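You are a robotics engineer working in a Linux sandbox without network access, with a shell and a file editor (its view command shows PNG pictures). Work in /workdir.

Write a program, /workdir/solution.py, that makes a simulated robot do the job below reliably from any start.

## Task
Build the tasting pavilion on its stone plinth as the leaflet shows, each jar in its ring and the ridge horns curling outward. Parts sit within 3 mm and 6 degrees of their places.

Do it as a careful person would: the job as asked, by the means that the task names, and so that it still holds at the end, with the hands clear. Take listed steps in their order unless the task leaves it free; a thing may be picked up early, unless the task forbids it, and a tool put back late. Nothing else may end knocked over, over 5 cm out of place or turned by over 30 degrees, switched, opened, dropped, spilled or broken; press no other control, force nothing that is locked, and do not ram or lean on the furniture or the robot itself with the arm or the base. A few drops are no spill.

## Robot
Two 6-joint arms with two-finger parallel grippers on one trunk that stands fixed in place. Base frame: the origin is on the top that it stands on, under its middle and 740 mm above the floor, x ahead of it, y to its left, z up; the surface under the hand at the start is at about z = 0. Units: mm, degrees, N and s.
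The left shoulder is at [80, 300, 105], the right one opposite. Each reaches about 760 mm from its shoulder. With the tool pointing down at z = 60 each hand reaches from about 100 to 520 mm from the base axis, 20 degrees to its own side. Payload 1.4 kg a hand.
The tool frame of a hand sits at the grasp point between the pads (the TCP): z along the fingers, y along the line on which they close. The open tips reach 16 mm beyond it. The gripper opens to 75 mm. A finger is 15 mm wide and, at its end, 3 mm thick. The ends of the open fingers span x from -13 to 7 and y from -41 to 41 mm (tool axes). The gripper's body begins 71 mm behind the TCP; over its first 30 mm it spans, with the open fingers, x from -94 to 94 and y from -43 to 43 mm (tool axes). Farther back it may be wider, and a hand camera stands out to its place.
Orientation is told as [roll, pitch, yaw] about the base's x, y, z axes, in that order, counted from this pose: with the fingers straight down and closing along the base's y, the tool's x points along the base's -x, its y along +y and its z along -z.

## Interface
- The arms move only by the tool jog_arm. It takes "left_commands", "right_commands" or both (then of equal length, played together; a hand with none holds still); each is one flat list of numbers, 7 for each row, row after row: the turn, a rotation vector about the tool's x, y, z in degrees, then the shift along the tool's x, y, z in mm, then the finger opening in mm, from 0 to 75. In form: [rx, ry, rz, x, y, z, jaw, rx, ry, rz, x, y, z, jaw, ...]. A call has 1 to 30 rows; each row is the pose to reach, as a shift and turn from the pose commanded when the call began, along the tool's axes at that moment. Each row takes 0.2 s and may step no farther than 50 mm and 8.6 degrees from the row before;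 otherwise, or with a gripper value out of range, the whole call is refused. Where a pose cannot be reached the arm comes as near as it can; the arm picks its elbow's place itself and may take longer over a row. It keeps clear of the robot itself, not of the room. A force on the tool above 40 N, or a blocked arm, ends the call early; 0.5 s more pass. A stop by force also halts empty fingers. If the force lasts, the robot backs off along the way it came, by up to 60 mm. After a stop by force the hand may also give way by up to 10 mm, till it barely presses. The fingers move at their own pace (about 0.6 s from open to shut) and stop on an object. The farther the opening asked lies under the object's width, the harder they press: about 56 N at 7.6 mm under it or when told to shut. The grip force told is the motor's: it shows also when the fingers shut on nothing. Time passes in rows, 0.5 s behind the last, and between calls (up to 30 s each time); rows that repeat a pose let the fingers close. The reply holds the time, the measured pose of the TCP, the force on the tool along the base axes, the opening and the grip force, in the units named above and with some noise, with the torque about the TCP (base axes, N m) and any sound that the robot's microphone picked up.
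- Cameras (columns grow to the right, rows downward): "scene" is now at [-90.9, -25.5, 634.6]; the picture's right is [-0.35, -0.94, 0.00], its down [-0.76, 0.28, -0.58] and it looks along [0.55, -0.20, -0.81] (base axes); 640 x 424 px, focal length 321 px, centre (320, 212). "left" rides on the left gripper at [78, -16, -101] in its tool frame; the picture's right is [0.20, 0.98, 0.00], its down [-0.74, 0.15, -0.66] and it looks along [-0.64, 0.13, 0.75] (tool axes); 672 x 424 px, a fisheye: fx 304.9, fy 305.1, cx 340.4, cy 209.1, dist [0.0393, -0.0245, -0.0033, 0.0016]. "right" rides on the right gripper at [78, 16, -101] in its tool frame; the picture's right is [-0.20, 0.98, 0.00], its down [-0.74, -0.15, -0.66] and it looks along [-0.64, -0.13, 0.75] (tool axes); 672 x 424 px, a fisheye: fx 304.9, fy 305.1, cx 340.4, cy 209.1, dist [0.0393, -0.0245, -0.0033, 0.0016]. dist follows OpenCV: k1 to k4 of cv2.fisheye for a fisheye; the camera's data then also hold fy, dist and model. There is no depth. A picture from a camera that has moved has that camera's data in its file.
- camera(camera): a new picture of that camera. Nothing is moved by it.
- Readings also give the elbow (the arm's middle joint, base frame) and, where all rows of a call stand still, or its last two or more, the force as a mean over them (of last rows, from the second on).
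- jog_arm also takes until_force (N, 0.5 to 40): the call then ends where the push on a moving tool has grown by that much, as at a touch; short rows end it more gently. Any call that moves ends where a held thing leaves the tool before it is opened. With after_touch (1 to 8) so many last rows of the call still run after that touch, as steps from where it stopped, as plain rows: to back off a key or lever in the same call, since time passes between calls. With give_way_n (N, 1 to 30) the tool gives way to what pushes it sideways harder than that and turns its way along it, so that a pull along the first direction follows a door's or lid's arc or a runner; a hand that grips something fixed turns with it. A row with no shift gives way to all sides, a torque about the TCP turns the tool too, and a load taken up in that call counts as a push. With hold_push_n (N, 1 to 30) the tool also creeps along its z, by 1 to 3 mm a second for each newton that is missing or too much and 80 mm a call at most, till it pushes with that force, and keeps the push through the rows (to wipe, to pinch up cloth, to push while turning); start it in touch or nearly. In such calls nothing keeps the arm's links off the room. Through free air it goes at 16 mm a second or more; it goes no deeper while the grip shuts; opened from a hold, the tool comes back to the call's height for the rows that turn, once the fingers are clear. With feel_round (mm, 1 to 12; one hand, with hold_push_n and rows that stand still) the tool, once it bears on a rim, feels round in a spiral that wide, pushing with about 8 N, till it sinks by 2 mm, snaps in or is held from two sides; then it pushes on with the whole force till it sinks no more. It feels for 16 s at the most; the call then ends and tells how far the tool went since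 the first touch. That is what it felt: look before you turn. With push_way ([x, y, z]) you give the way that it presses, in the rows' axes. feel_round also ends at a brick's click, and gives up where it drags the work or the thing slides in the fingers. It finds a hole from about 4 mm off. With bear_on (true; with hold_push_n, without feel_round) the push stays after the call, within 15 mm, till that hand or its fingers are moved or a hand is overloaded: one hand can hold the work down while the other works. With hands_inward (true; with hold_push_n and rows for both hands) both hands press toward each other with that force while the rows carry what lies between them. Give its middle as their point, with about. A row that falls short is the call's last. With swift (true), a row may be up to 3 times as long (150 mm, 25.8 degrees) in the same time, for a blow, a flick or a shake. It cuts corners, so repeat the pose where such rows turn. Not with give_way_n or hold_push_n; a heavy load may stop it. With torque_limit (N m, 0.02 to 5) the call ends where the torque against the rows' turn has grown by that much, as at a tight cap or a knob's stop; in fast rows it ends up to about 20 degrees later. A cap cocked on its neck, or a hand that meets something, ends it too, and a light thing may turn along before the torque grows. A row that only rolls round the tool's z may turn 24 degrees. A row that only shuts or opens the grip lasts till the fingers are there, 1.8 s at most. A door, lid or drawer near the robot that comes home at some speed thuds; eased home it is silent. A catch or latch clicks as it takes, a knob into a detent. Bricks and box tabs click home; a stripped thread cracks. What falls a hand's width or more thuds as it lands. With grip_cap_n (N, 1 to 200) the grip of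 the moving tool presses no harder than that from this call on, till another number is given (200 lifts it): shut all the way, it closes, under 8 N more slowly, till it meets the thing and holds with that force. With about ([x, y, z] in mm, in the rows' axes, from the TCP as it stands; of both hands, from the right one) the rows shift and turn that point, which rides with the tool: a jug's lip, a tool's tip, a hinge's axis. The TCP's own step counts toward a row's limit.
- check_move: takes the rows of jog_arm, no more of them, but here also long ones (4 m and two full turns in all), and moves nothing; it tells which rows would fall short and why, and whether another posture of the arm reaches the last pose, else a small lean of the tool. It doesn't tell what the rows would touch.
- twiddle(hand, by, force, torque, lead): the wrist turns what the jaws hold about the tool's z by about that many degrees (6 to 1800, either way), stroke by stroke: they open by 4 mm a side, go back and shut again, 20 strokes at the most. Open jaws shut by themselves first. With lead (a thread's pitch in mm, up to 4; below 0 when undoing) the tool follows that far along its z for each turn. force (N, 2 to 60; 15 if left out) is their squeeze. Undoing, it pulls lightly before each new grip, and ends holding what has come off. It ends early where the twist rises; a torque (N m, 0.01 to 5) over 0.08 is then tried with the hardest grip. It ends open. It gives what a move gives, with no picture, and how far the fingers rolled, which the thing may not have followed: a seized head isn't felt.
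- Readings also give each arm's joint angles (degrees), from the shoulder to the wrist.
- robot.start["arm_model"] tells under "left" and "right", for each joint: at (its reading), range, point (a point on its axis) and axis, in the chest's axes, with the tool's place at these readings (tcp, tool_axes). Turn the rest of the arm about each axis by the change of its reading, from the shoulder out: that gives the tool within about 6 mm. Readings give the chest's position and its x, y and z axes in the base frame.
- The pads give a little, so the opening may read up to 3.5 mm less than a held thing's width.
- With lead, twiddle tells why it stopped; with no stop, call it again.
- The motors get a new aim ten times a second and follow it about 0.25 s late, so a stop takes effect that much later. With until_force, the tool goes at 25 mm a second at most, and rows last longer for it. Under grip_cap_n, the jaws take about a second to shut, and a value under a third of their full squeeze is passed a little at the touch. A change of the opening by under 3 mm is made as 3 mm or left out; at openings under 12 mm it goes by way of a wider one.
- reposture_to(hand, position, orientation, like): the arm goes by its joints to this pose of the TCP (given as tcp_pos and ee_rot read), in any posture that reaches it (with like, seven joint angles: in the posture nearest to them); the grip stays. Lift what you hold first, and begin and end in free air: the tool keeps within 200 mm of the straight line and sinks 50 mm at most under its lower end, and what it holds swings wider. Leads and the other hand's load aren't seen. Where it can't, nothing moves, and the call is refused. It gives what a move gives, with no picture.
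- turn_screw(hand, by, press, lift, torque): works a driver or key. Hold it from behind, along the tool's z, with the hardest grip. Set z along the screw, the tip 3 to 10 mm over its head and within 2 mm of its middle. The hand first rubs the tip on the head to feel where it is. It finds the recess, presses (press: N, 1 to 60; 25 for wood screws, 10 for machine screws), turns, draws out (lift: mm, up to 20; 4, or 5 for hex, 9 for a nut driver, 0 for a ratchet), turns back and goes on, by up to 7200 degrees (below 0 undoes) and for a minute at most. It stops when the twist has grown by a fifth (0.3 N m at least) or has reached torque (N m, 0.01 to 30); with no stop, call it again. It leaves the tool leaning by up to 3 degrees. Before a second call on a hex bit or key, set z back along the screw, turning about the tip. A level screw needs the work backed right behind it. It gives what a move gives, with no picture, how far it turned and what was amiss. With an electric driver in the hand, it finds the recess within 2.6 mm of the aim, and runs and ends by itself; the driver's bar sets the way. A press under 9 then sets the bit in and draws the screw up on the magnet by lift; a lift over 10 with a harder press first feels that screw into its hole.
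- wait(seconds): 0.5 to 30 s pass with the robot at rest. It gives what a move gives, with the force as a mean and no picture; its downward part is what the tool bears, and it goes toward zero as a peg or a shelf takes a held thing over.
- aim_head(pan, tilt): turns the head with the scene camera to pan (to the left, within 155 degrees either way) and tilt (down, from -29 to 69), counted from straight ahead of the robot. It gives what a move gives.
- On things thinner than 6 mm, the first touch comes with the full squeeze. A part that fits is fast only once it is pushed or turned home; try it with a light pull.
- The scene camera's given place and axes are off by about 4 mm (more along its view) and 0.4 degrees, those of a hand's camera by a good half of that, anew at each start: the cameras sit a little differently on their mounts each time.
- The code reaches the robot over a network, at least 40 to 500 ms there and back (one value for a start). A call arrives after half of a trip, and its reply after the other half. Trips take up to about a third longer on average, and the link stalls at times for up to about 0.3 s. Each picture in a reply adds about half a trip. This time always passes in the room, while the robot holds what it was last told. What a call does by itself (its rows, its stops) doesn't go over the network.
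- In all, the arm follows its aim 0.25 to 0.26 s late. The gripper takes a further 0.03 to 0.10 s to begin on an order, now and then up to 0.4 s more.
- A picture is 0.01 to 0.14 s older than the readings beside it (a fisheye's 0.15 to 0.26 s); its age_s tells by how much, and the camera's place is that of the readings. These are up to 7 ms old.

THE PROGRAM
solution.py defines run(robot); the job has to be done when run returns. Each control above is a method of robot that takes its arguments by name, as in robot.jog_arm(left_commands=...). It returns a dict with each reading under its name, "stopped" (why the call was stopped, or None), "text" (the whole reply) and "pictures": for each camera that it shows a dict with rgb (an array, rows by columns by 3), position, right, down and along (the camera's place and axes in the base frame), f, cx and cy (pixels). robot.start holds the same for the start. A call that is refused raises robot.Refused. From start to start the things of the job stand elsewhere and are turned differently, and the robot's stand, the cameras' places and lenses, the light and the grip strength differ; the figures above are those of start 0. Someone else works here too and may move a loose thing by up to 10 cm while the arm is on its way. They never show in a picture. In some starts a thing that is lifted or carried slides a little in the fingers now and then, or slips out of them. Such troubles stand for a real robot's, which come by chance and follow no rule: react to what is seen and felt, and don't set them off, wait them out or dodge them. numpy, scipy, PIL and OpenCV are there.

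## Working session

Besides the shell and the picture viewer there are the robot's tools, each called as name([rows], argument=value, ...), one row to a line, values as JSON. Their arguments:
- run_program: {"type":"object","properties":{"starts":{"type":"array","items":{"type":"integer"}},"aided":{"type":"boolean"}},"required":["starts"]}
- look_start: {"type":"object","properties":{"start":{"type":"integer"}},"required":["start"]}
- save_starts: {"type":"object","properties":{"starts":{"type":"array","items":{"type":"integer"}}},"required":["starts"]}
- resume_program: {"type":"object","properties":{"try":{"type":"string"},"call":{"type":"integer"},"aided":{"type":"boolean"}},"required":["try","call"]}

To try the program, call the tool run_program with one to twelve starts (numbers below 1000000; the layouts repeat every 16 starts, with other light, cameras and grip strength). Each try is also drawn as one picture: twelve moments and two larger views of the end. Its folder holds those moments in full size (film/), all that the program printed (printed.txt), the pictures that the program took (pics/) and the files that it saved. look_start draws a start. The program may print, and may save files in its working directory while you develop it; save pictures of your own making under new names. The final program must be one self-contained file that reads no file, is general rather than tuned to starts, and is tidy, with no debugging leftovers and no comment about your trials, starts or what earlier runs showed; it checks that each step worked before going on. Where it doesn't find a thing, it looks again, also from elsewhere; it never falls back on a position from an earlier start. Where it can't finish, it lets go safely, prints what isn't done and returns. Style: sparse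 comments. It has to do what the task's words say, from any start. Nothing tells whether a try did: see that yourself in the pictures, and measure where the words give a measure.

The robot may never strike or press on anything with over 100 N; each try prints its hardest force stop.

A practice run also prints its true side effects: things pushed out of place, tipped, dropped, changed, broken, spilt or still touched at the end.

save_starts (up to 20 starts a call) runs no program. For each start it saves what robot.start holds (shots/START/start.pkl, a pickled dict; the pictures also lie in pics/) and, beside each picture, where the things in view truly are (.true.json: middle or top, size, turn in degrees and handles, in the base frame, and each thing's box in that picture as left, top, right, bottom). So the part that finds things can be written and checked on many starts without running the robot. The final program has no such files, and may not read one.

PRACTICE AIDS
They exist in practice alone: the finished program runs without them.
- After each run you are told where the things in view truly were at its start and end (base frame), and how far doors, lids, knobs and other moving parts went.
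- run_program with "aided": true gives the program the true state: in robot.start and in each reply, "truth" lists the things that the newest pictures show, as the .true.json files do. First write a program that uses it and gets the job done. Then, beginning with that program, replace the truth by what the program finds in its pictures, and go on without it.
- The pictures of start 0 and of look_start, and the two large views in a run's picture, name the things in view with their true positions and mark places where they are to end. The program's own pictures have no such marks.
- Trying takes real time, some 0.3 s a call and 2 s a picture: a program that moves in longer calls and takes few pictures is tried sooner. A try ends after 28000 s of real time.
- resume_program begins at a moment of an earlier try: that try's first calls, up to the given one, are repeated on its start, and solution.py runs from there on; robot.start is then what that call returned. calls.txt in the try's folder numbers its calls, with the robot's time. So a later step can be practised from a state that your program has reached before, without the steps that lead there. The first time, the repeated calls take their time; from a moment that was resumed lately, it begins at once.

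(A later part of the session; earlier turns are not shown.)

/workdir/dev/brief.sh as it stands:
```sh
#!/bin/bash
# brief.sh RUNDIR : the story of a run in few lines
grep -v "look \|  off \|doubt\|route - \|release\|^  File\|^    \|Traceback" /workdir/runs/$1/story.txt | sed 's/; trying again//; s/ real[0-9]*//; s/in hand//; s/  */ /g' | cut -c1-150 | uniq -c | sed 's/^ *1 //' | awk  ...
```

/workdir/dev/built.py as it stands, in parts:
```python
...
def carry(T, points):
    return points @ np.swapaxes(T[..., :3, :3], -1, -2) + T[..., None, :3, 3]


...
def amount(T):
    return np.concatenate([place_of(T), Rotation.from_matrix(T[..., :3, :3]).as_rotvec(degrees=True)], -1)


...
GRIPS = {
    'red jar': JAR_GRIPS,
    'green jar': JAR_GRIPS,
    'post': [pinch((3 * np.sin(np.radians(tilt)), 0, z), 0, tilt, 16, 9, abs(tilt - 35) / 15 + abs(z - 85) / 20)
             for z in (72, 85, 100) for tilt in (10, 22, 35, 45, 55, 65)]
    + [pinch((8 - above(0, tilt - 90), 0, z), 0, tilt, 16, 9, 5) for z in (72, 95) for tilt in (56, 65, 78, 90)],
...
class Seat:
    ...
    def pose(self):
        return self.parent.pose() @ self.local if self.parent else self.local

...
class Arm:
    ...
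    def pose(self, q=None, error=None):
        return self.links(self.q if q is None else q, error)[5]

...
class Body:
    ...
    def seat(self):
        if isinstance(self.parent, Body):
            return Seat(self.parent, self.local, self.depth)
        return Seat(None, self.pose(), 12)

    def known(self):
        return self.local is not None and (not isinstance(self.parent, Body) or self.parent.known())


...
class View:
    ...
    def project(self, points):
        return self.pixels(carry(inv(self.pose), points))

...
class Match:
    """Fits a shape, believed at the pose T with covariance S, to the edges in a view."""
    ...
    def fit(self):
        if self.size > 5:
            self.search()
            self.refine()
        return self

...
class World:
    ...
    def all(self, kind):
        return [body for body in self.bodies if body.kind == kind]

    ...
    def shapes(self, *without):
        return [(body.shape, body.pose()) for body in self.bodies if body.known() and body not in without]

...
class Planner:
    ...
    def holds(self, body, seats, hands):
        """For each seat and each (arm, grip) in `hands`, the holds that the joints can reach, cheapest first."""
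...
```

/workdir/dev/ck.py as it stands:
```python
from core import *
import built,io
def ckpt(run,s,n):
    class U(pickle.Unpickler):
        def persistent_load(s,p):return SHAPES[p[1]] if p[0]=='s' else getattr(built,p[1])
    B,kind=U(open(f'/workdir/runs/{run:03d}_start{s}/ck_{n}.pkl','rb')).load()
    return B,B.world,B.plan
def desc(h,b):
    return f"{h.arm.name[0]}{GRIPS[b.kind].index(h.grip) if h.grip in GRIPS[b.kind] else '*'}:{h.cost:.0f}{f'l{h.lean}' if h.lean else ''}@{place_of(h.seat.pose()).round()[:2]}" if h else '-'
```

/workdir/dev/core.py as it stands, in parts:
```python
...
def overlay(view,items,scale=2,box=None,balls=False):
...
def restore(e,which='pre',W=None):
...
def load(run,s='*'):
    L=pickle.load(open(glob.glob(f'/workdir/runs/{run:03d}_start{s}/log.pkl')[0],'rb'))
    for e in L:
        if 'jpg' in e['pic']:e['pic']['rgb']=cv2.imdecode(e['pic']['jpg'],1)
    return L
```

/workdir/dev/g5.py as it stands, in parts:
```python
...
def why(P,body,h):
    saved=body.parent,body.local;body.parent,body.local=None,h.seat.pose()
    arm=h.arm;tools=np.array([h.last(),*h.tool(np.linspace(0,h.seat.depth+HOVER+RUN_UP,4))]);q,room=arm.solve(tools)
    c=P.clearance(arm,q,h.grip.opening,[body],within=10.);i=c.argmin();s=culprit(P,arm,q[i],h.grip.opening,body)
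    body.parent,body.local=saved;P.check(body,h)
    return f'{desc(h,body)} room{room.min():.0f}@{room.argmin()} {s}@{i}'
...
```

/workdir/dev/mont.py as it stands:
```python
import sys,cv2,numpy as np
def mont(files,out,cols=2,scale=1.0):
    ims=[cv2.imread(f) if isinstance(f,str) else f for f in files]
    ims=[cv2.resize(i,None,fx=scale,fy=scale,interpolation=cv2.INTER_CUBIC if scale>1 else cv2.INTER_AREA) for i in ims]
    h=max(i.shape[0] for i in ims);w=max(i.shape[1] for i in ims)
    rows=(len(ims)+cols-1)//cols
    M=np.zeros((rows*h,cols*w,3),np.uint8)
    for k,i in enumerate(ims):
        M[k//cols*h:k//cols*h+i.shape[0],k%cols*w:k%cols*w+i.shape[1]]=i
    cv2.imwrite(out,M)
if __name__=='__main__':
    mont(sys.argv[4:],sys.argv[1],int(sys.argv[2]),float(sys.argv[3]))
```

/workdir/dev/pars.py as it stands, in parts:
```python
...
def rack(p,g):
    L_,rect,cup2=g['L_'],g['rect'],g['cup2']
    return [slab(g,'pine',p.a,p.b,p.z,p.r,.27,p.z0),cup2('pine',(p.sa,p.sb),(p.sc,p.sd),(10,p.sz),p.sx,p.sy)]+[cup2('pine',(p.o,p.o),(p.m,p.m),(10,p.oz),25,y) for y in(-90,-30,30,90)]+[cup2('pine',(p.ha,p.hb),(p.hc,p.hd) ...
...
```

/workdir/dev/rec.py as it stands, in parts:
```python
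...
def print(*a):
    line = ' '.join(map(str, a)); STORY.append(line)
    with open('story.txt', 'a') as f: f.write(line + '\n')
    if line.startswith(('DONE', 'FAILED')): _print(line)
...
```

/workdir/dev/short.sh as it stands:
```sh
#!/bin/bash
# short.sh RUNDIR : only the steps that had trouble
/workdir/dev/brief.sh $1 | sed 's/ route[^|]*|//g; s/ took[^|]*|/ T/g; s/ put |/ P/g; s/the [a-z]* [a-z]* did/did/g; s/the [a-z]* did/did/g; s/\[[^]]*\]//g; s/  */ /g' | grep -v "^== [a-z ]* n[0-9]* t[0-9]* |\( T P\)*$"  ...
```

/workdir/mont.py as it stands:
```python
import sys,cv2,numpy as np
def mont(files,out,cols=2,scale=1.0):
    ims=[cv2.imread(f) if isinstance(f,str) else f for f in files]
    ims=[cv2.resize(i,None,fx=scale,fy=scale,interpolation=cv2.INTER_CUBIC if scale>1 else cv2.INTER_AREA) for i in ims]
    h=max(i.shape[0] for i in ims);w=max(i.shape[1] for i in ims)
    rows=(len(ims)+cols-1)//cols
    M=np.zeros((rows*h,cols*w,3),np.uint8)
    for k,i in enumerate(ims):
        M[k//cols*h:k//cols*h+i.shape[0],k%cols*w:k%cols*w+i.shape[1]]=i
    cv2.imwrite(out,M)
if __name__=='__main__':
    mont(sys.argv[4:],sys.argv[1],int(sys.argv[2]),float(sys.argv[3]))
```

```bash
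cd /workdir; for s in 31 43 34 35 17 36; do echo "--- $s"; dev/short.sh 017_start$s | grep -v "^== horn"; awk '/^== horn/{f=1} /^== sign/{f=0} f' runs/017_start$s/story.txt | grep -v "look \|  off \|release" | sed 's/; trying again//; s/ real[0-9]*//; s/took horn \([0-9.]*\) in hand.*/T\1/; s/put horn/P/; s/route //; s/\.[0-9]*//g; s/  */ /g' | uniq -c | sed 's/^ *1 //; s/^ *//' | tr '\n' '|' | cut -c1-1100; echo; done
```

```text
--- 31
== green jar n83 t196 |the green jar is not where it was | find green jar | T P
== horn n524 t1010|r10:4@[291 102] r10:3@[ 323 -227]|T10|- r*:0@[ 323 -227]|P [ 0 0 0 0 -0 1]|== horn n559 t1076|l5:0@[284 48] l5:-0@[284 48] r5:0@[284 48] r5:-0@[292 102] l18:4@[292 102] l18:4@[ 323 -179]|T7|- l*:-0@[283 48] r5:0@[283 48] r5:-0@[292 103] l18:4@[292 103] l18:4@[ 323 -179]|P [ 0 -0 0 0 -0 0]|l15:6@[285 49] l15:9l6@[ 324 -179]|T10|- l*:14l6@[ 324 -178]|NOTE 614 jog_arm stopped in row 5 (left hand): the held thing left the tool; the commanded pose is now the measured one ["left joints allow a turn about the tool's z of: [80, -150]", 'stopped in row 5 (left hand): the held thing left the tool; the commanded pose is now the measured one']|stopped in row 5 (left hand): the held thing left the tool; the commanded pose is now the measured one|the horn has slipped from the fingers|find horn False|find horn [277 -12 4 -57 -76 -57]|find horn [257 16 4 25 87 -25]|36 no way to bring the horn|Stopped: the horn would not go into its place Not done: horn, sign|DONE 659 1276 1312 ['Stopped: the horn would not go into its place Not done: horn, sign']|

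--- 43
== post n191 t429 | T 2 did not go in | P
== horn n542 t1138|r1:-0@[205 39] r1:5l45@[ 124 -605] r25:6@[ 124 -605] r25:7@[ 277 -223]|T7|- r*:5l45@[ 124 -525] r25:6@[ 124 -525] r25:7@[ 277 -223]|P [ 0 1 -5 12 -0 -0 ]|r25:8@[ 118 -527] r25:8@[ 277 -223]|the horn is not where it was|2  find horn False|find horn [ 120 -527 4 -121 -12 -121]|r25:7@[ 120 -527] r25:8@[ 277 -223]|the horn is not where it was|find horn [ 168 -457 3 67 -15 -21]|l5:-0@[204 -16] l5:5l45@[352 173] l26:6@[352 173] l26:9@[ 277 -223]|T7|- l*:8l45@[348 95] l26:6@[348 95] l26:9@[ 277 -223]|P [-0 3 -7 12 0 0 ]|l26:6@[351 102] l26:10@[ 277 -223]|T10|- l*:5@[ 277 -223]|the horn did not go in|- l*:3@[ 276 -223]|the horn did not go in|- l*:5@[ 277 -223]|the horn did not go in|- l*:10l45@[323 -1]|P [-0 1 -6 -0 -0 -0 ]|r7:1@[ 168 -457] r7:6l45@[ 232 -547] r26:5@[ 232 -547] r26:7@[ 277 -223]|the horn is not where it was|find horn [ 119 -526 4 -121 -12 -121]|r26:6@[ 120 -527] r26:8@[ 277 -223]|the horn is not where it was|find horn [ 172 -451 3 67 -15 -23]|r7:1@[ 173 -452] r7:6l45@[ 232 -547] r26:5@[ 232 -547] r26:8@[ 277 -223]|the horn is not where it was|find horn [ 1

--- 34
== sign n717 t1420 | T PThe pavilion is built. |DONE 766 1541.0 1639 |
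== horn n497 t967|l5:-0@[220 37] l5:6l45@[123 -4] r23:6@[123 -4] r23:4@[ 316 -226]|T7|- l*:4l45@[331 -15] r23:5@[331 -15] r23:4@[ 316 -226]|P [ 0 1 -4 14 -0 -0 ]|r23:5@[328 -18] r23:5@[ 317 -226]|T10|- r*:1@[ 317 -226]|P [ 1 3 -0 -0 0 0]|r11:4@[ 318 -224] r11:3@[ 317 -227]|T9|- r*:0@[ 316 -225]|P [ 0 0 0 0 -0 4 ]|== horn n599 t1175|l6:0@[221 -18] l6:2@[221 -18] l15:4@[221 -18] l15:8l6@[ 316 -178]|T7|- l*:1@[221 -18] l15:4@[221 -18] l15:8l6@[ 316 -178]|P [-0 0 0 0 -0 0 ]|l15:5@[220 -19] l15:9l6@[ 317 -178]|T10|- l*:11l6@[ 317 -178]|out of reach|- l*:3@[218 37] l1:-0@[218 37] l1:5l45@[128 -13] r27:4@[128 -13] r27:4@[ 317 -178]|P [ 0 0 0 -0 0 -0]|l15:6@[218 36] l15:10l6@[ 316 -179]|T10|- l*:6l6@[ 317 -178]|P [-0 0 0 -0 -0 -0]|

--- 35
== long beam n293 t596 |no free path | T P T P
== horn n513 t1052|l5:-0@[173 -56] l5:6l45@[315 112] r27:5@[315 112] r27:5@[ 272 -273]|T7|- l*:5l45@[313 -52] r27:5@[313 -52] r27:5@[ 272 -273]|P [-0 3 -5 16 0 0 ]|r26:9@[319 -55] r26:6@[ 272 -273]|the horn is not where it was|find horn [241 2 4 0 90 0 ]|l6:0@[ 190 -109] l6:7l45@[275 72] r27:7@[275 72] r27:6@[ 272 -274]|T7|- l*:1@[174 -56] r5:-0@[174 -56] r5:4l45@[ 155 -591] r27:4@[ 155 -591] r27:6@[ 274 -274]|P [-0 0 -0 -0 -0 -0]|l1:1@[173 -57] l1:4l45@[332 -55] r27:5@[332 -55] r27:6@[ 272 -274]|T7|- l*:4l45@[345 -56] r27:5@[345 -56] r27:6@[ 272 -274]|P [-0 1 -5 14 0 0 ]|r26:6@[346 -62] r26:6@[ 272 -273]|T10|- r*:1@[ 272 -273]|P [ 0 0 0 0 -0 0]|== horn n643 t1356|r22:5@[242 2] r22:6@[ 271 -321]|the horn is not where it was|find horn [318 -53 4 -32 -85 -32]|39 no way to bring the horn|Stopped: the horn would not go into its place Not done: horn, sign|DONE 688 1568 1732 ['Stopped: the horn would not go into its place Not done: horn, sign']|

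--- 17
 6 find short beam False | find short beam |
== short beam n389 t876 |the short beam is not where it was | find short beam | T P T P
== horn n530 t1170|l5:-1@[187 -12] l5:5l45@[ 149 -215] r27:4@[ 149 -215] r27:4@[ 320 -226]|T6|- l*:5l45@[ 149 -215] r27:4@[ 149 -215] r27:4@[ 320 -226]|P [-0 0 -4 9 0 0 ]|r27:6@[ 150 -218] r27:5@[ 320 -226]|NOTE 568 jog_arm None ["right hand out of reach, approached as far as the arm can: row 5 (row 5: the arm would meet the robot's body; short by 5 mm and 0 degrees)", "right joints allow a turn about the tool's z of: [40, 0]"]|NOTE 569 jog_arm None ["right hand out of reach, approached as far as the arm can: row 4 (row 4: the arm would meet the robot's body; short by 3 mm and 0 degrees)", "right joints allow a turn about the tool's z of: [40, 0]"]|NOTE 570 jog_arm None ["right hand out of reach, approached as far as the arm can: row 5 (row 5: the arm would meet the robot's body; short by 5 mm and 0 degrees)", "right joints allow a turn about the tool's z of: [40, 0]"]|NOTE 571 jog_arm None ["right hand out of reach, approached as far as the arm can: row 3 (row 3: the arm would meet the robot's body; short by 3 mm and 0 degrees)", "right joints allow a turn about the tool's z of: [40

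--- 36
== short beam n423 t886 |the short beam is not where it was | find short beam | T P T P
== horn n576 t1180|l5:-0@[208 -24] l5:5l45@[ 149 -215] r27:4@[ 149 -215] r27:4@[ 318 -225]|T7|- l*:7l45@[ 145 -216] r27:4@[ 145 -216] r27:4@[ 318 -225]|P [-0 0 -7 15 -0 0 ]|r27:5@[ 146 -224] r27:5@[ 318 -224]|NOTE 613 jog_arm None ["right hand out of reach, approached as far as the arm can: row 3 (row 3: the arm would meet the robot's body; short by 3 mm and 0 degrees)", "right joints allow a turn about the tool's z of: [50, 0]"]|NOTE 614 jog_arm None ["right hand out of reach, approached as far as the arm can: row 2 (row 2: the arm would meet the robot's body; short by 4 mm and 0 degrees)", "right joints allow a turn about the tool's z of: [50, 0]"]|NOTE 615 jog_arm None ["right hand out of reach, approached as far as the arm can: row 2 (row 2: the arm would meet the robot's body; short by 4 mm and 0 degrees)", "right joints allow a turn about the tool's z of: [50, 0]"]|NOTE 616 jog_arm None ["right hand out of reach, approached as far as the arm can: row 3 (row 3: the arm would meet the robot's body; short by 6 mm and 0 degrees)", "right joints allow a turn about the tool's z of: [
```

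```bash
cd /workdir; for s in 43 35; do echo "--- $s"; awk '/^== horn/{f=1} f' runs/017_start$s/story.txt | grep -v "  off \|release" | grep -B4 -A4 -m2 "not where" | cut -c1-140; done; cat dev/z.py dev/t2.py; cat src/d_*.py
```

```text
--- 43
  put horn [ 0.    1.9  -5.74 12.37 -0.   -0.  ]
    look 197 n569 scene 
  route r25:8@[ 118. -527.] r25:8@[ 277. -223.]
    look 198 n572 right horn!(40,0.74,0.00,2.0)
the horn is not where it was; trying again
    look 199 n573 right 
  find horn False
    look 200 n575 scene 
  find horn False
--
    look 202 n578 scene 
  route r25:7@[ 120. -527.] r25:8@[ 277. -223.]
    look 203 n580 right horn(48,0.71,0.56,0.8) wide!(96,0.72,0.25,2.6)
    look 204 n582 right horn!(38,0.77,0.05,0.8)
the horn is not where it was; trying again
    look 205 n583 right 
  find horn [ 168.11 -457.02    3.75   67.85  -15.05  -21.89]
    look 206 n584 scene 
  route l5:-0@[204. -16.] l5:5l45@[352. 173.] l26:6@[352. 173.] l26:9@[ 277. -223.]
--- 35
    look 191 n540 scene 
  route r26:9@[319. -55.] r26:6@[ 272. -273.]
    look 192 n546 right horn(21,0.73,0.84,0.9)
    look 193 n548 right horn!(42,0.77,0.00,0.9)
the horn is not where it was; trying again
    look 194 n549 right 
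  find horn [241.6   2.1   4.    0.   90.    0. ]
    look 195 n550 scene 
  route l6:0@[ 190. -109.] l6:7l45@[275.  72.] r27:7@[275.  72.] r27:6@[ 272. -274.]
--
== horn n643 t1356 real1414
    look 227 n644 scene 
  route r22:5@[242.   2.] r22:6@[ 271. -321.]
    look 228 n646 right horn!(19,0.36,0.00,4.6) shor!(34,0.61,0.00,3.9)
the horn is not where it was; trying again
    look 229 n647 right shor!(34,0.66,0.00,4.4)
  find horn [318.93 -53.56   4.   -32.67 -85.63 -32.67]
    look 230 n648 scene 
no way to bring the horn; trying again
from core import *
import sys
L=load(int(sys.argv[1]),sys.argv[2]);kind=sys.argv[3];R=int(sys.argv[4])
o=[]
for i in map(int,sys.argv[5:]):
    W,v=restore(L[i],'post')
    c=[(b,p) for b,(k,T,p,l) in zip(W.bodies,L[i].get('post',L[i]['pre'])['bodies']) if k==kind and T is not None]
    c.sort(key=lambda bp:(bp[1] not in('right','left'),norm(place_of(bp[0].pose())-place_of(W.arms[0].pose()))))
    b=c[0][0];u=v.project(carry(b.pose(),b.shape.middle[None]))[0]
    h,w=v.rgb.shape[:2]
    if v.fisheye:u=np.array([w-1,h-1])-u
    x,y=int(np.clip(u[0],R,w-R)),int(np.clip(u[1],R,h-R))
    s=max(2,330//R)
    im=overlay(v,W.shapes(),s,(x-R,y-R,x+R,y+R));cv2.putText(im,str(i),(5,20),0,.7,(0,255,255),2);o.append(im)
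mont(o,'../v/a.png',2 if len(o)in(2,4) else 3)
from core import *
import sys
L=load(int(sys.argv[1]),sys.argv[2])
idx=[int(a) for a in sys.argv[3:]]
o=[]
for i in idx:
    W,v=restore(L[i],'post');im=overlay(v,W.shapes(),2,(170,60,500,330) if v.fisheye else (250,40,580,310));cv2.putText(im,str(i),(5,20),0,.7,(0,255,255),2);o.append(im)
mont(o,'../v/a.png',2 if len(o)<5 else 3)
# ---------------------------------------------------------------- vision

# Each material lies along a line in (log red/green, log blue/green), counted from the table's tint:
# the line's ends, its width and the range of log brightness.
COLOURS = {'table': ((-.03, .02), (.02, -.01), .05, (-.7, .5)),
           'stone': ((.05, 0), (.11, -.04), .06, (-1.6, -.3)),
           'sand': ((.11, -.12), (.17, -.24), .07, (-1.8, .5)),
           'paper': ((.08, -.06), (.12, -.12), .05, (-.6, .7)),
           'pine': ((.18, -.23), (.33, -.5), .065, (-1.5, .6)),
           'teak': ((.33, -.29), (.5, -.58), .075, (-2.2, .1)),
           'gold': ((.28, -.55), (.45, -1.2), .13, (-2, .3)),
           'tile': ((.56, -.24), (.76, -.35), .11, (-1.8, .2)),
           'red': ((.5, -.03), (1.1, -.1), .11, (-2.3, .3)),
           'green': ((-.25, -.14), (-.65, -.3), .11, (-2.2, .2)),
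           'teal': ((-.65, -.1), (.11, -.12), .09, (-2, .6))}


def sample(image, u):
    u = np.asarray(u, np.float32)
    flat = u.reshape(-1, u.shape[-2], 2)
    out = cv2.remap(image, flat[..., 0], flat[..., 1], cv2.INTER_LINEAR, borderMode=cv2.BORDER_REPLICATE)
    return out.reshape(u.shape[:-1] + image.shape[2:])


class View:
    """One picture, with what the robot itself hides in it."""

    def __init__(self, picture, source, arms):
        self.source, self.fisheye = source, 'dist' in picture
        self.rgb = cv2.GaussianBlur(picture['rgb'].astype(np.float32), (0, 0), .5)
        self.focal = np.array([picture['f'], picture.get('fy', picture['f'])])
        self.centre, self.dist = np.array([picture['cx'], picture['cy']]), picture.get('dist')
        self.postures, self.cache = [(arm, arm.q, arm.jaw) for arm in arms], {}
        self.locate()

    def locate(self):
        self.pose = self.source.eye()
        self.blockers, spheres = [], [(MAST[:, :3], MAST[:, 3] - 10)] if self.fisheye else []
        for arm, q, jaw in self.postures:
            T = arm.pose(q)
            self.blockers += [(FINGERS[s], T @ shift(y=s * jaw / 2)) for s in FINGERS] + [(PALM, T)]
            *links, (centres, radii) = arm.spheres(q, jaw)
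            spheres += links[:3] if arm is self.source else links + [(centres[radii > 0], radii[radii > 0])]
        self.balls = np.vstack([c for c, _ in spheres]), np.concatenate([r for _, r in spheres])

    def pixels(self, P):
        if not self.fisheye:
            return P[..., :2] / np.maximum(P[..., 2:], 1) * self.focal + self.centre
        r = np.hypot(P[..., 0], P[..., 1]) + 1e-9
        angle = np.arctan2(r, P[..., 2])
        bent = np.minimum(angle, 1.3)
        bent = angle * np.polyval([*self.dist[::-1], 1], bent ** 2)
        return P[..., :2] * (bent / r)[..., None] * self.focal + self.centre

    def project(self, points):
        return self.pixels(carry(inv(self.pose), points))

    def shows(self, u):
        inside = ((u > 3) & (u < np.array(self.rgb.shape[1::-1]) - 4)).all(-1)
        return inside & (norm(u - self.centre, axis=-1) < 322) if self.fisheye else inside

    def unhidden(self, points, blockers):
        eye = place_of(self.pose)
        ok = self.shows(self.project(points))
        centres, radii = self.balls[0] - eye, self.balls[1]
        depth = unit(points - eye) @ centres.T
        ok &= ~((depth > 0) & (depth < norm(points - eye, axis=1)[:, None])
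                & ((centres ** 2).sum(1) - depth ** 2 < radii ** 2)).any(1)
        for shape, T in blockers:
            back = inv(T)
            ok[ok] = ~shape.hides(place_of(back @ self.pose), carry(back, points[ok]), .8)
        return ok

    def visible(self, shape, T, blockers):
        """Indices of the edge samples and of the skin samples that show."""
        eye = place_of(inv(T) @ self.pose)
        a, b = (((eye - shape.edge) * n).sum(1) > 0 for n in (shape.left, shape.right))
        edges = np.flatnonzero((a != b) | (shape.sharp & a))
        skin = np.flatnonzero((unit(eye - shape.skin) * shape.facing).sum(1) > .25)
        ok = self.unhidden(carry(T, np.vstack([shape.edge[edges], shape.skin[skin]])), blockers + [(shape, T)])
        edges, skin = edges[ok[:len(edges)]], skin[ok[len(edges):]]
        return edges, (a != b)[edges], skin

    def slopes(self, T, points):
        """Pixels of a body's points and their change with each part of the body's small motion."""
        T = inv(self.pose) @ T
        u = self.pixels(carry(T @ motion(np.vstack([np.zeros(6), np.eye(6) * .01])), points))
        return u[0], (u[1:] - u[0]).transpose(1, 2, 0) / .01

    def edge_maps(self, blur):
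        if 0 not in self.cache:
            smooth = cv2.GaussianBlur(self.rgb, (0, 0), .7)
            gx, gy = (cv2.Sobel(smooth, cv2.CV_32F, i, 1 - i, scale=1 / 8) for i in (1, 0))
            xx, yy, xy = (gx * gx).sum(2), (gy * gy).sum(2), (gx * gy).sum(2)
            strength, angle = (xx + yy) / (xx + yy + 30), np.arctan2(2 * xy, xx - yy)
            self.cache[0] = [strength * np.maximum(np.cos(angle - k * np.pi / 4), 0) ** 2 for k in range(8)]
        if blur not in self.cache:
            self.cache[blur] = np.array([cv2.GaussianBlur(m, (0, 0), blur) for m in self.cache[0]])
        return self.cache[blur]

    def edge_offsets(self, u, normal, sigma):
        """How far along its normal each point lies from the edges near it, and how sure that is."""
        steps = np.arange(-np.ceil(2.5 * sigma) - 2, np.ceil(2.5 * sigma) + 2.1, .5)
        line, side = u[:, None] + steps[:, None] * normal[:, None], normal[:, None, ::-1] * [1.2, -1.2]
        profile = sum(sample(self.rgb, line + k * side) for k in (-1, 0, 1)) / 3
        g = norm(profile[:, 2:] - profile[:, :-2], axis=2)
        before, middle, after = g[:, :-2], g[:, 1:-1], g[:, 2:]
        peak = (middle >= before) & (middle > after) & (middle > 3.5)
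        offset = steps[2:-2] + peak * .25 * (before - after) / np.minimum(before + after - 2 * middle, -1e-6)
        weight = peak * middle ** 2 / (middle ** 2 + 144) * np.exp(-offset ** 2 / (2 * sigma ** 2))
        total = weight.sum(1)
        return (weight * offset).sum(1) / (total + 1e-9), total / (total + .25)

    def colour_map(self, name):
        if 'shade' not in self.cache:
            light = np.log(self.rgb + 6)
            self.cache['shade'] = light @ np.float32([[1, 0, 1 / 3], [-1, -1, 1 / 3], [0, 1, 1 / 3]])
            table = np.mgrid[50:560:12, -600:260:12, 0:1].reshape(3, -1).T.astype(float)
            table = table[self.unhidden(table, self.blockers)]
            if len(table) > 150:
                shade = sample(self.cache['shade'], self.project(table))
                shade = shade[(shade[:, 2] > np.median(shade[:, 2]) - .3) & (shade[:, 0] > -.4)]
                self.source.tints.append(np.median(shade[shade[:, 0] < np.percentile(shade[:, 0], 50)], 0))
            self.tint = np.median(self.source.tints or [(-.08, .02, 5.1)], 0)
        if name not in self.cache:
            start, end, width, (dark, bright) = COLOURS[name]
            shade = self.cache['shade'] - np.float32(self.tint + [*start, 0])
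            line = np.float32(end) - np.float32(start)
            off = shade[..., :2] - (shade[..., :2] @ line / (line @ line)).clip(0, 1)[..., None] * line
            glare = shade[..., 2] - shade[..., 2].clip(dark, bright)
            self.cache[name] = 1 / (1 + ((off * off).sum(2) / width ** 2 + (glare / .15) ** 2) ** 3)
        return self.cache[name]


class Match:
    """Fits a shape, believed at the pose T with covariance S, to the edges in a view."""

    def __init__(self, view, shape, T, S, blockers):
        self.view, self.shape, self.T, self.S, self.blockers = view, shape, T, S, blockers
        self.move, self.information = np.zeros(6), np.zeros((6, 6))
        self.support, self.colour, self.used = 0., 0., False
        self.refresh()

    def pose(self):
        return self.T @ motion(self.move)

    def refresh(self):
        self.edges, self.rim, skin = self.view.visible(self.shape, self.pose(), self.blockers)
        self.skin = skin[np.isin(self.shape.colour[skin], list(COLOURS))]
        self.size = self.outline()[3].sum() if len(self.edges) else 0.

    def outline(self):
        """Pixels, slopes, outward normals and weights (one per four pixels) of the visible edges."""
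        shape, i, T = self.shape, self.edges, self.pose()
        u, slopes = self.view.slopes(T, shape.edge[i])
        along, outward = (np.einsum('ijk,ik->ij', slopes[..., :3], v[i])
                          for v in (shape.along, shape.left + shape.right))
        normal = unit(along[:, ::-1] * [1, -1])
        normal *= np.where((normal * outward).sum(1) < 0, -1, 1)[:, None]
        return u, slopes, normal, np.minimum(norm(along, axis=1) / 4, 1)

    def search(self):
        """Tries many poses where the belief is too vague to follow the nearest edges."""
        view, root, tries = self.view, np.linalg.cholesky(self.S), np.zeros((1, 6))
        _, slopes, _, _ = self.outline()
        vague = np.sqrt(((slopes @ root) ** 2).sum((1, 2)).mean())
        scale, rounds = 1.3, 0
        while vague * scale > 1.2 and rounds < 6 and self.size > 5:
            u, slopes, normal, weight = self.outline()
            some = RANDOM.choice(len(u), 160, p=weight / weight.sum())
            tries = np.repeat(tries, 1500 // len(tries), 0)
            tries[1:] += RANDOM.normal(0, scale, (len(tries) - 1, 6))
            moves = tries @ root.T - self.move

            def lookup(u, slopes):
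                at = np.rint(u + (moves @ slopes.reshape(-1, 6).T).reshape(len(moves), -1, 2)).astype(int)
                return at[..., 1].clip(0, view.rgb.shape[0] - 1), at[..., 0].clip(0, view.rgb.shape[1] - 1)

            blur = 3 if vague * scale > 10 else 1.5 if vague * scale > 3 else .7
            direction = np.rint(np.arctan2(normal[some, 1], normal[some, 0]) * 8 / np.pi).astype(int) % 8
            score = view.edge_maps(blur)[(direction, *lookup(u[some], slopes[some]))].mean(1) * (1 + blur / 3)
            skin = self.skin[:80]
            for name in set(self.shape.colour[skin]):
                points = self.shape.skin[skin[self.shape.colour[skin] == name]]
                score += view.colour_map(name)[lookup(*view.slopes(self.pose(), points))].sum(1) / len(skin) * .5
            tries = tries[np.argsort((tries ** 2).sum(1) / 2 - 60 * score)[:25]]
            self.move, scale, rounds = root @ tries[0], scale * .5, rounds + 1
            if rounds % 2 == 0:
                self.refresh()

    def refine(self):
        prior = block_diag(np.linalg.inv(self.S), 1 / .3 ** 2)
        swell = 0.
        for k, sigma in enumerate((2.2, 1.6, 1.2, 1, .8, .8)):
            if k in (0, 3) and self.move.any():
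                self.refresh()
            if self.size < 5:
                return
            u, slopes, normal, weight = self.outline()
            offset, sure = self.view.edge_offsets(u + normal * (swell * self.rim)[:, None], normal, sigma)
            J = np.c_[np.einsum('ij,ijk->ik', normal, slopes), self.rim]
            w = weight * sure / (.5 * sigma) ** 2 / (1 + self.size / 50)
            H = J.T @ (J * w[:, None])
            step = np.linalg.solve(H + prior, J.T @ (w * offset) - prior @ np.r_[self.move, swell])
            self.move, swell = self.move + step[:6], swell + step[6]
        self.information = H[:6, :6] - np.outer(H[6, :6], H[6, :6]) / (H[6, 6] + prior[6, 6])
        weight = weight * np.where(self.rim, 1, .3)
        self.support = (weight * sure).sum() / weight.sum()
        names, points = self.shape.colour[self.skin], self.shape.skin[self.skin]
        u, seen = self.view.project(carry(self.pose(), points)), np.zeros(len(names))
        for name in set(names):
            seen[names == name] = sample(self.view.colour_map(name), u[names == name])
        facing = (unit(place_of(inv(self.pose()) @ self.view.pose) - points) * self.shape.facing[self.skin]).sum(1)
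        self.colour = np.average(seen, weights=facing ** 2) if len(names) > 3 else 1.

    def fit(self):
        if self.size > 5:
            self.search()
            self.refine()
        return self

    def surprise(self):
        return np.sqrt(self.move @ np.linalg.solve(self.S, self.move))

    def discount(self, share):
        """Counts the picture for only a share of its weight."""
        prior = np.linalg.inv(self.S)
        pull = (prior + self.information) @ self.move
        self.information = share * self.information
        self.move = np.linalg.solve(prior + self.information, share * pull)

    def merit(self):
        return self.support + self.colour / 4 - self.surprise() ** 2 / 200

    def good(self):
        return self.size > 8 and self.support > .42 and self.colour > max(.25, 1.5 - 2 * self.support)


CELL = 3.
GRID = np.mgrid[-60:840:CELL, -840:540:CELL].transpose(1, 2, 0)


class Evidence:
    """What colours a set of views shows in level planes over the table, where nothing known covers it."""

    def __init__(self, views, blockers):
        self.views, self.masks, self.cache = views, [], {}
        for view in views:
            mask = np.zeros(view.rgb.shape[:2], np.uint8)
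            cv2.circle(mask, view.centre.astype(int), 322 if view.fisheye else 999, 1, -1)
            outlines = [carry(T, loft.points + (np.roll(loft.points, k, 0) - loft.points) / 2)
                        for shape, T in view.blockers + blockers for loft in shape.lofts for k in (0, 1)]
            outlines = [np.vstack(pair) for pair in zip(outlines[::2], outlines[1::2])]
            ball = np.vstack([np.eye(3), -np.eye(3), unit(np.array(list(itertools.product((-1, 1), repeat=3))))])
            for points in outlines + [c + r * 1.1 * ball for c, r in zip(*view.balls)]:
                points = carry(inv(view.pose), points)
                if points[:, 2].min() > 0:
                    cv2.fillConvexPoly(mask, cv2.convexHull(view.pixels(points).clip(-9999, 9999).astype(np.int32)), 0)
            self.masks.append(mask.astype(np.float32))

    def plane(self, name, z):
        """From -1 (surely another colour) over 0 (unseen) to 1."""
        if z not in self.cache:
            points = np.dstack([GRID, np.full(GRID.shape[:2], z)])
            pixels = [view.project(points) for view in self.views]
            self.cache[z] = [(u, sample(mask, u) * view.shows(u))
                             for u, mask, view in zip(pixels, self.masks, self.views)]
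        if (name, z) not in self.cache:
            total = sum(seen * (2 * sample(view.colour_map(name), u) - 1)
                        for view, (u, seen) in zip(self.views, self.cache[z]))
            self.cache[name, z] = total / np.maximum(sum(seen for _, seen in self.cache[z]), 1)
        return self.cache[name, z]

    def candidates(self, marks, period, allowed, count=4):
        """The likeliest places and turns of a pattern of marks (point, colour, weight) on the table."""
        points, names, weights = (np.array(column) for column in zip(*marks))
        level = 6 if points[:, 2].max() < 80 else 10
        planes = [self.plane(name, level * round(z / level)) for name, z in zip(names, points[:, 2])]
        reach = norm(points[:, :2], axis=1).max()
        pad = int(reach / CELL) + 2
        rows, cols = np.nonzero(allowed)
        r0, r1, c0, c1 = rows.min(), rows.max() + 1, cols.min(), cols.max() + 1
        padded = {id(p): np.pad(p, pad).astype(np.float32) for p in planes}
        yaws = np.arange(*period, min(15, 400 / reach))
        scores = np.zeros((len(yaws), r1 - r0, c1 - c0), np.float32)
        for score, yaw in zip(scores, yaws):
            cells = np.rint(carry(turn(Z, yaw), points)[:, :2] / CELL).astype(int) + pad
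            for (i, j), plane, weight in zip(cells, planes, weights):
                cv2.scaleAdd(padded[id(plane)][r0 + i:r1 + i, c0 + j:c1 + j], weight, score, score)
        best, which, out = np.where(allowed[r0:r1, c0:c1], scores.max(0), -1), scores.argmax(0), []
        for _ in range(count):
            i, j = np.unravel_index(best.argmax(), best.shape)
            out.append((best[i, j], shift(*GRID[r0 + i, c0 + j]) @ turn(Z, yaws[which[i, j]])))
            best[max(i - 4, 0):i + 5, max(j - 4, 0):j + 5] = -1
        return out


def pattern(pieces):
    """Marks for shapes that lie together on the table: their colours, and bare table all around."""
    inside = []
    for k, (shape, T) in enumerate(pieces):
        sky = shape.middle + 900 * T[2, :3]
        up = (shape.facing @ T[2, :3] > -.1) & ~shape.hides(sky, shape.skin + shape.facing, .5)
        for name in sorted(set(shape.colour) & set(COLOURS)):
            i = np.flatnonzero(up & (shape.colour == name))
            i = i[:max(8, 70 * len(i) // up.sum()) // (6 if k else 1)]
            inside += [(p, name) for p in carry(T, shape.skin[i] - 1.5 * shape.facing[i])]
    hull = ConvexHull(carry(pieces[0][1], pieces[0][0].corners)[:, :2])
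    corners = hull.points[hull.vertices]
    sides = np.roll(corners, -1, 0) - corners
    ends = np.cumsum(norm(sides, axis=1))
    marks = [(p, name, .7 / len(inside)) for p, name in inside]
    for s in (np.arange(36) + .5) / 36 * ends[-1]:
        i = np.searchsorted(ends, s)
        along = unit(sides[i])
        marks.append(((*(corners[i] + sides[i] - along * (ends[i] - s) + 7 * along[::-1] * [1, -1]), 0), 'table', .3 / 36))
    return marks


def leaflet_pattern():
    """The sheet's blank margin, with no paper beside it and bare table before it."""
    foot, top = SHAPES['leaflet'].corners[:2] * [1, 0, 1]
    marks = []
    for y in np.linspace(-200, 200, 15):
        marks += [(foot + (top - foot) * 10 / 265 + (0, y, 0), 'paper', 1), (foot + (-10, y, 0), 'table', 1)]
    for z, side in itertools.product(range(20, 240, 30), (-1, 1)):
        p = foot + (top - foot) * z / 265
        marks += [(p + (0, side * 204, 0), 'paper', 1), (p + (0, side * 220, 0), 'paper', -1)]
    return [(p, name, weight / len(marks)) for p, name, weight in marks]
```

```bash
cd /workdir/dev; python z.py 17 43 horn 50 198 203 204; cp ../v/a.png ../v/b.png; python z.py 17 35 horn 50 192 193 194; python - <<'E'
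import cv2,numpy as np
a,b=cv2.imread('../v/a.png'),cv2.imread('../v/b.png');w=min(a.shape[1],b.shape[1]);cv2.imwrite('../v/a.png',np.vstack([b[:,:w],a[:,:w]]))
E
```

```text
(no output)
```

View /workdir/v/a.png

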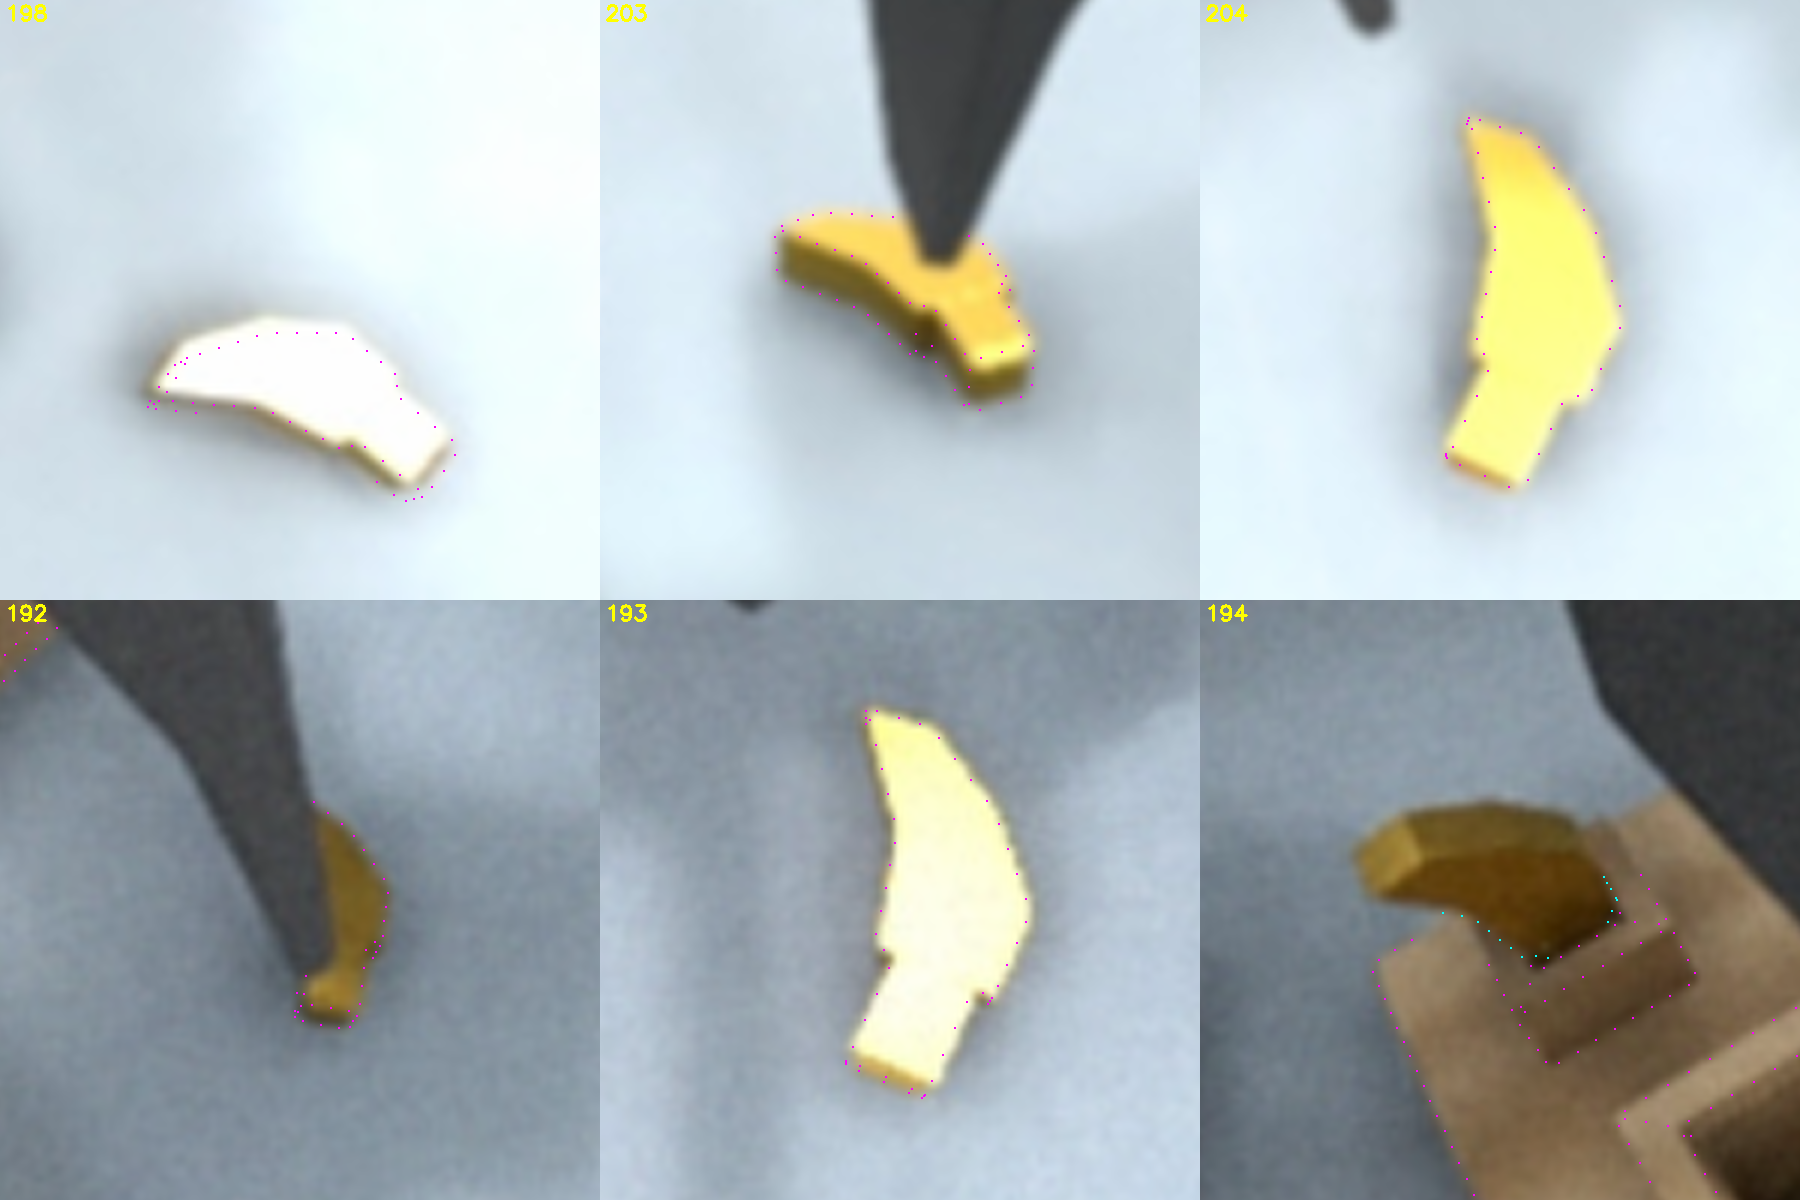

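```bash
cd /workdir/dev; tail -22 core.py; cat > k11.py <<'E'
from core import *
o=[]
for s,i in ('43',205),('35',194),('35',229):
    L=load(17,s);W,v=restore(L[i],'post');W2,_=restore(L[i+1],'pre')
    b=[b for b,c in zip(W2.bodies,W.bodies) if b.kind=='horn' and not c.known()][0]
    u=v.project(carry(b.pose(),b.shape.middle[None]))[0];h,w=v.rgb.shape[:2];u=np.array([w-1,h-1])-u;R=70
    x,y=int(np.clip(u[0],R,w-R)),int(np.clip(u[1],R,h-R))
    m=Match(v,b.shape,b.pose(),np.diag([1,1,1,1,1,1.]),v.blockers+W.shapes()).fit();print(m.size,m.support,m.colour)
    o.append(overlay(v,[(b.shape,b.pose())],3,(x-R,y-R,x+R,y+R)))
mont(o,'../v/a.png',3)
E
python k11.py
```

```text
    if box:im=im[box[1]*scale:box[3]*scale,box[0]*scale:box[2]*scale]
    return np.ascontiguousarray(im)
class R_:pass
def restore(e,which='pre',W=None):
    if W is None:
        r=R_();r.start=pickle.load(open('/workdir/shots/0/start.pkl','rb'));W=World(r)
    s=e.get(which,e['pre'])
    for a,q,j,er in zip(W.arms,s['q'],s['jaw'],s['err']):a.q,a.jaw,a.error=q,j,er.copy()
    W.head.given,W.head.error=s['head']
    for b,(k,T,p,l) in zip(W.bodies,s['bodies']):b.parent,b.local=None,T
    src={'scene':W.head,'right':W.arms[0],'left':W.arms[1]}[e['cam']]
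    return W,View(e['pic'],src,W.arms)
def show(L,idx,out='../v/a.png',which='post',scale=1.4,cols=2,box=None):
    o=[]
    for i in idx:
        W,v=restore(L[i],which);im=overlay(v,W.shapes(),scale if not box else int(scale),box);cv2.putText(im,str(i),(5,20),0,.7,(0,255,255),2);o.append(im)
    mont(o,out,cols)
def load(run,s='*'):
    L=pickle.load(open(glob.glob(f'/workdir/runs/{run:03d}_start{s}/log.pkl')[0],'rb'))
    for e in L:
        if 'jpg' in e['pic']:e['pic']['rgb']=cv2.imdecode(e['pic']['jpg'],1)
    return L
22.261457802259297 0.7141724392962374 1.0
11.456651198688403 0.6071712972330627 1.0
40.81795500501545 0.7634962489627503 0.8307505177190633
```

View /workdir/v/a.png

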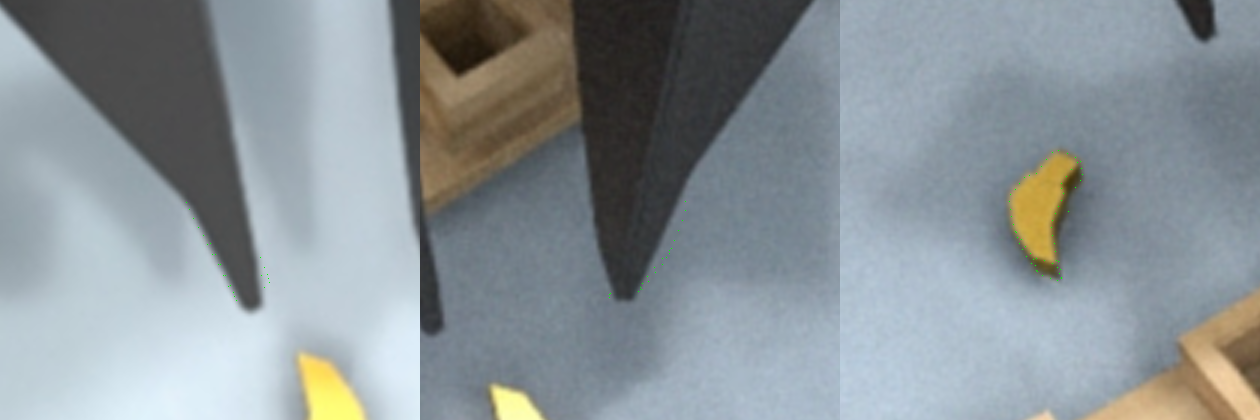

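```bash
cd /workdir/dev; cat >> ck.py <<'E'
def at(run,s,n,i=-1):
    B,W,P=ckpt(run,s,n);st=load(run,str(s))[i];st=st.get('post',st['pre'])
    for a,q,j,er in zip(W.arms,st['q'],st['jaw'],st['err']):a.q,a.jaw,a.error=q,j,er.copy()
    for b,(k,T,p,l) in zip(W.bodies,st['bodies']):
        b.local=l;b.parent=None if p is None else W.arms[p=='left'] if p in('left','right') else W.all(p)[0]
    return B,W,P
E
cat > k12.py <<'E'
from ck import *
import g5
g5.desc=desc
for s,n in (35,643),(31,559),(17,530),(36,576):
    B,W,P=at(17,s,n)
    for b in W.all('horn'):
      if b.parent is None and b.known():
        print(s,amount(b.pose()),'rack',amount(W.rack.pose())[[0,1,5]])
        H=P.holds(b,[b.seat()],[(a,g) for a in W.arms for g in GRIPS['horn']])
        print(' ','; '.join(g5.why(P,b,h).split('@')[0]+g5.why(P,b,h).split(']')[1] for hs in H.values() for h in hs[:1])[:900])
E
python k12.py; cd ..; for s in 17 36; do awk '/^== horn/{f=1} f' runs/017_start$s/story.txt | grep -v "look \|  off \|release\|NOTE" | sed 's/; trying again//; s/ real[0-9]*//; s/took horn \([0-9.]*\) in hand.*/T\1/; s/put horn/P/; s/route //; s/\.[0-9]*//g; s/  */ /g' | uniq -c | sed 's/^ *1 //; s/^ *//' | tr '\n' '|' | cut -c1-1300; echo; done
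```

```text
35 [318.67 -53.8    4.   -32.73 -85.62 -32.73] rack [183.22  -5.78  17.58]
  r24:inf room7@4 -4.6(handF-rack)@0; r25:inf room5@4 -0.9(handF-rack)@0; r26:14 room2@4 1.8(hand-table)@0; r29:6 room25@4 1.8(hand-table)@0; l29:7 room16@4 -76.4(self)@4
31 [257.32  16.01   3.99  25.44  87.36 -25.44] rack [322.97 144.62  -8.6 ]
  r20:inf room15@0 -38.0(neck-wideroof)@4; r21:inf room13@0 -38.8(neck-wideroof)@2; r22:inf room10@0 -27.2(neck-wideroof)@0; r23:inf room4@0 -1.8(hand-longbeam)@4; r28:inf room24@4 -19.8(hand-wideroof)@4; l23:inf room21@4 -72.0(self)@4
17 [ 108.8  -138.8     6.1   -29.58  110.4  -110.4 ] rack [192.5   38.79  23.01]
  r14:inf room8@0 -33.5(wrist-wideroof)@3; r15:inf room2@0 -32.0(self)@4
36 [  62.76 -174.09    3.75   60.42   40.46   58.87] rack [234.54  20.12  -1.56]
  r6:inf room17@4 -41.7(wrist-wideroof)@3; r7:inf room19@4 -40.3(wrist-wideroof)@2
== horn n530 t1170|l5:-1@[187 -12] l5:5l45@[ 149 -215] r27:4@[ 149 -215] r27:4@[ 320 -226]|T6|- l*:5l45@[ 149 -215] r27:4@[ 149 -215] r27:4@[ 320 -226]|P [-0 0 -4 9 0 0 ]|r27:6@[ 150 -218] r27:5@[ 320 -226]|the fingers missed the horn|r26:5@[ 150 -218] r26:5@[ 320 -226]|the horn is not where it was|find horn [ 108 -138 6 -29 110 -110 ]|l6:0@[208 -63] l6:2@[187 -12] l2:2@[187 -12] l2:0@[209 -63] r18:6@[209 -63] r18:4@[ 320 -226]|T6|- l*:1@[187 -12] l2:2@[187 -12] l2:0@[209 -63] r18:6@[209 -63] r18:4@[ 320 -226]|P [ 0 -0 0 0 -0 2]|r17:11@[187 -13] r17:5@[ 320 -226]|T10|- r*:2@[ 320 -226]|P [ 0 0 -0 0 -0 1 ]|== horn n664 t1503|40 no way to bring the horn|Stopped: the horn would not go into its place Not done: horn, sign|DONE 706 1577 1586 ['Stopped: the horn would not go into its place Not done: horn, sign']|

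== horn n576 t1180|l5:-0@[208 -24] l5:5l45@[ 149 -215] r27:4@[ 149 -215] r27:4@[ 318 -225]|T7|- l*:7l45@[ 145 -216] r27:4@[ 145 -216] r27:4@[ 318 -225]|P [-0 0 -7 15 -0 0 ]|r27:5@[ 146 -224] r27:5@[ 318 -224]|the fingers missed the horn|r26:5@[ 146 -224] r26:5@[ 318 -226]|the horn is not where it was|find horn [ 62 -174 3 60 40 58]|r1:0@[206 -80] r1:0@[208 -25] r17:4@[208 -25] r17:8@[ 319 -226]|T7|- r*:0@[208 -25] r17:4@[208 -25] r17:8@[ 318 -226]|P [-0 -0 -0 0 -0 -0]|r18:8@[208 -24] r18:4@[ 318 -226]|T10|- r*:1@[ 318 -226]|P [ 0 0 -0 0 -0 -2]|== horn n703 t1439|40 no way to bring the horn|Stopped: the horn would not go into its place Not done: horn, sign|DONE 745 1502 1561 ['Stopped: the horn would not go into its place Not done: horn, sign']|
```

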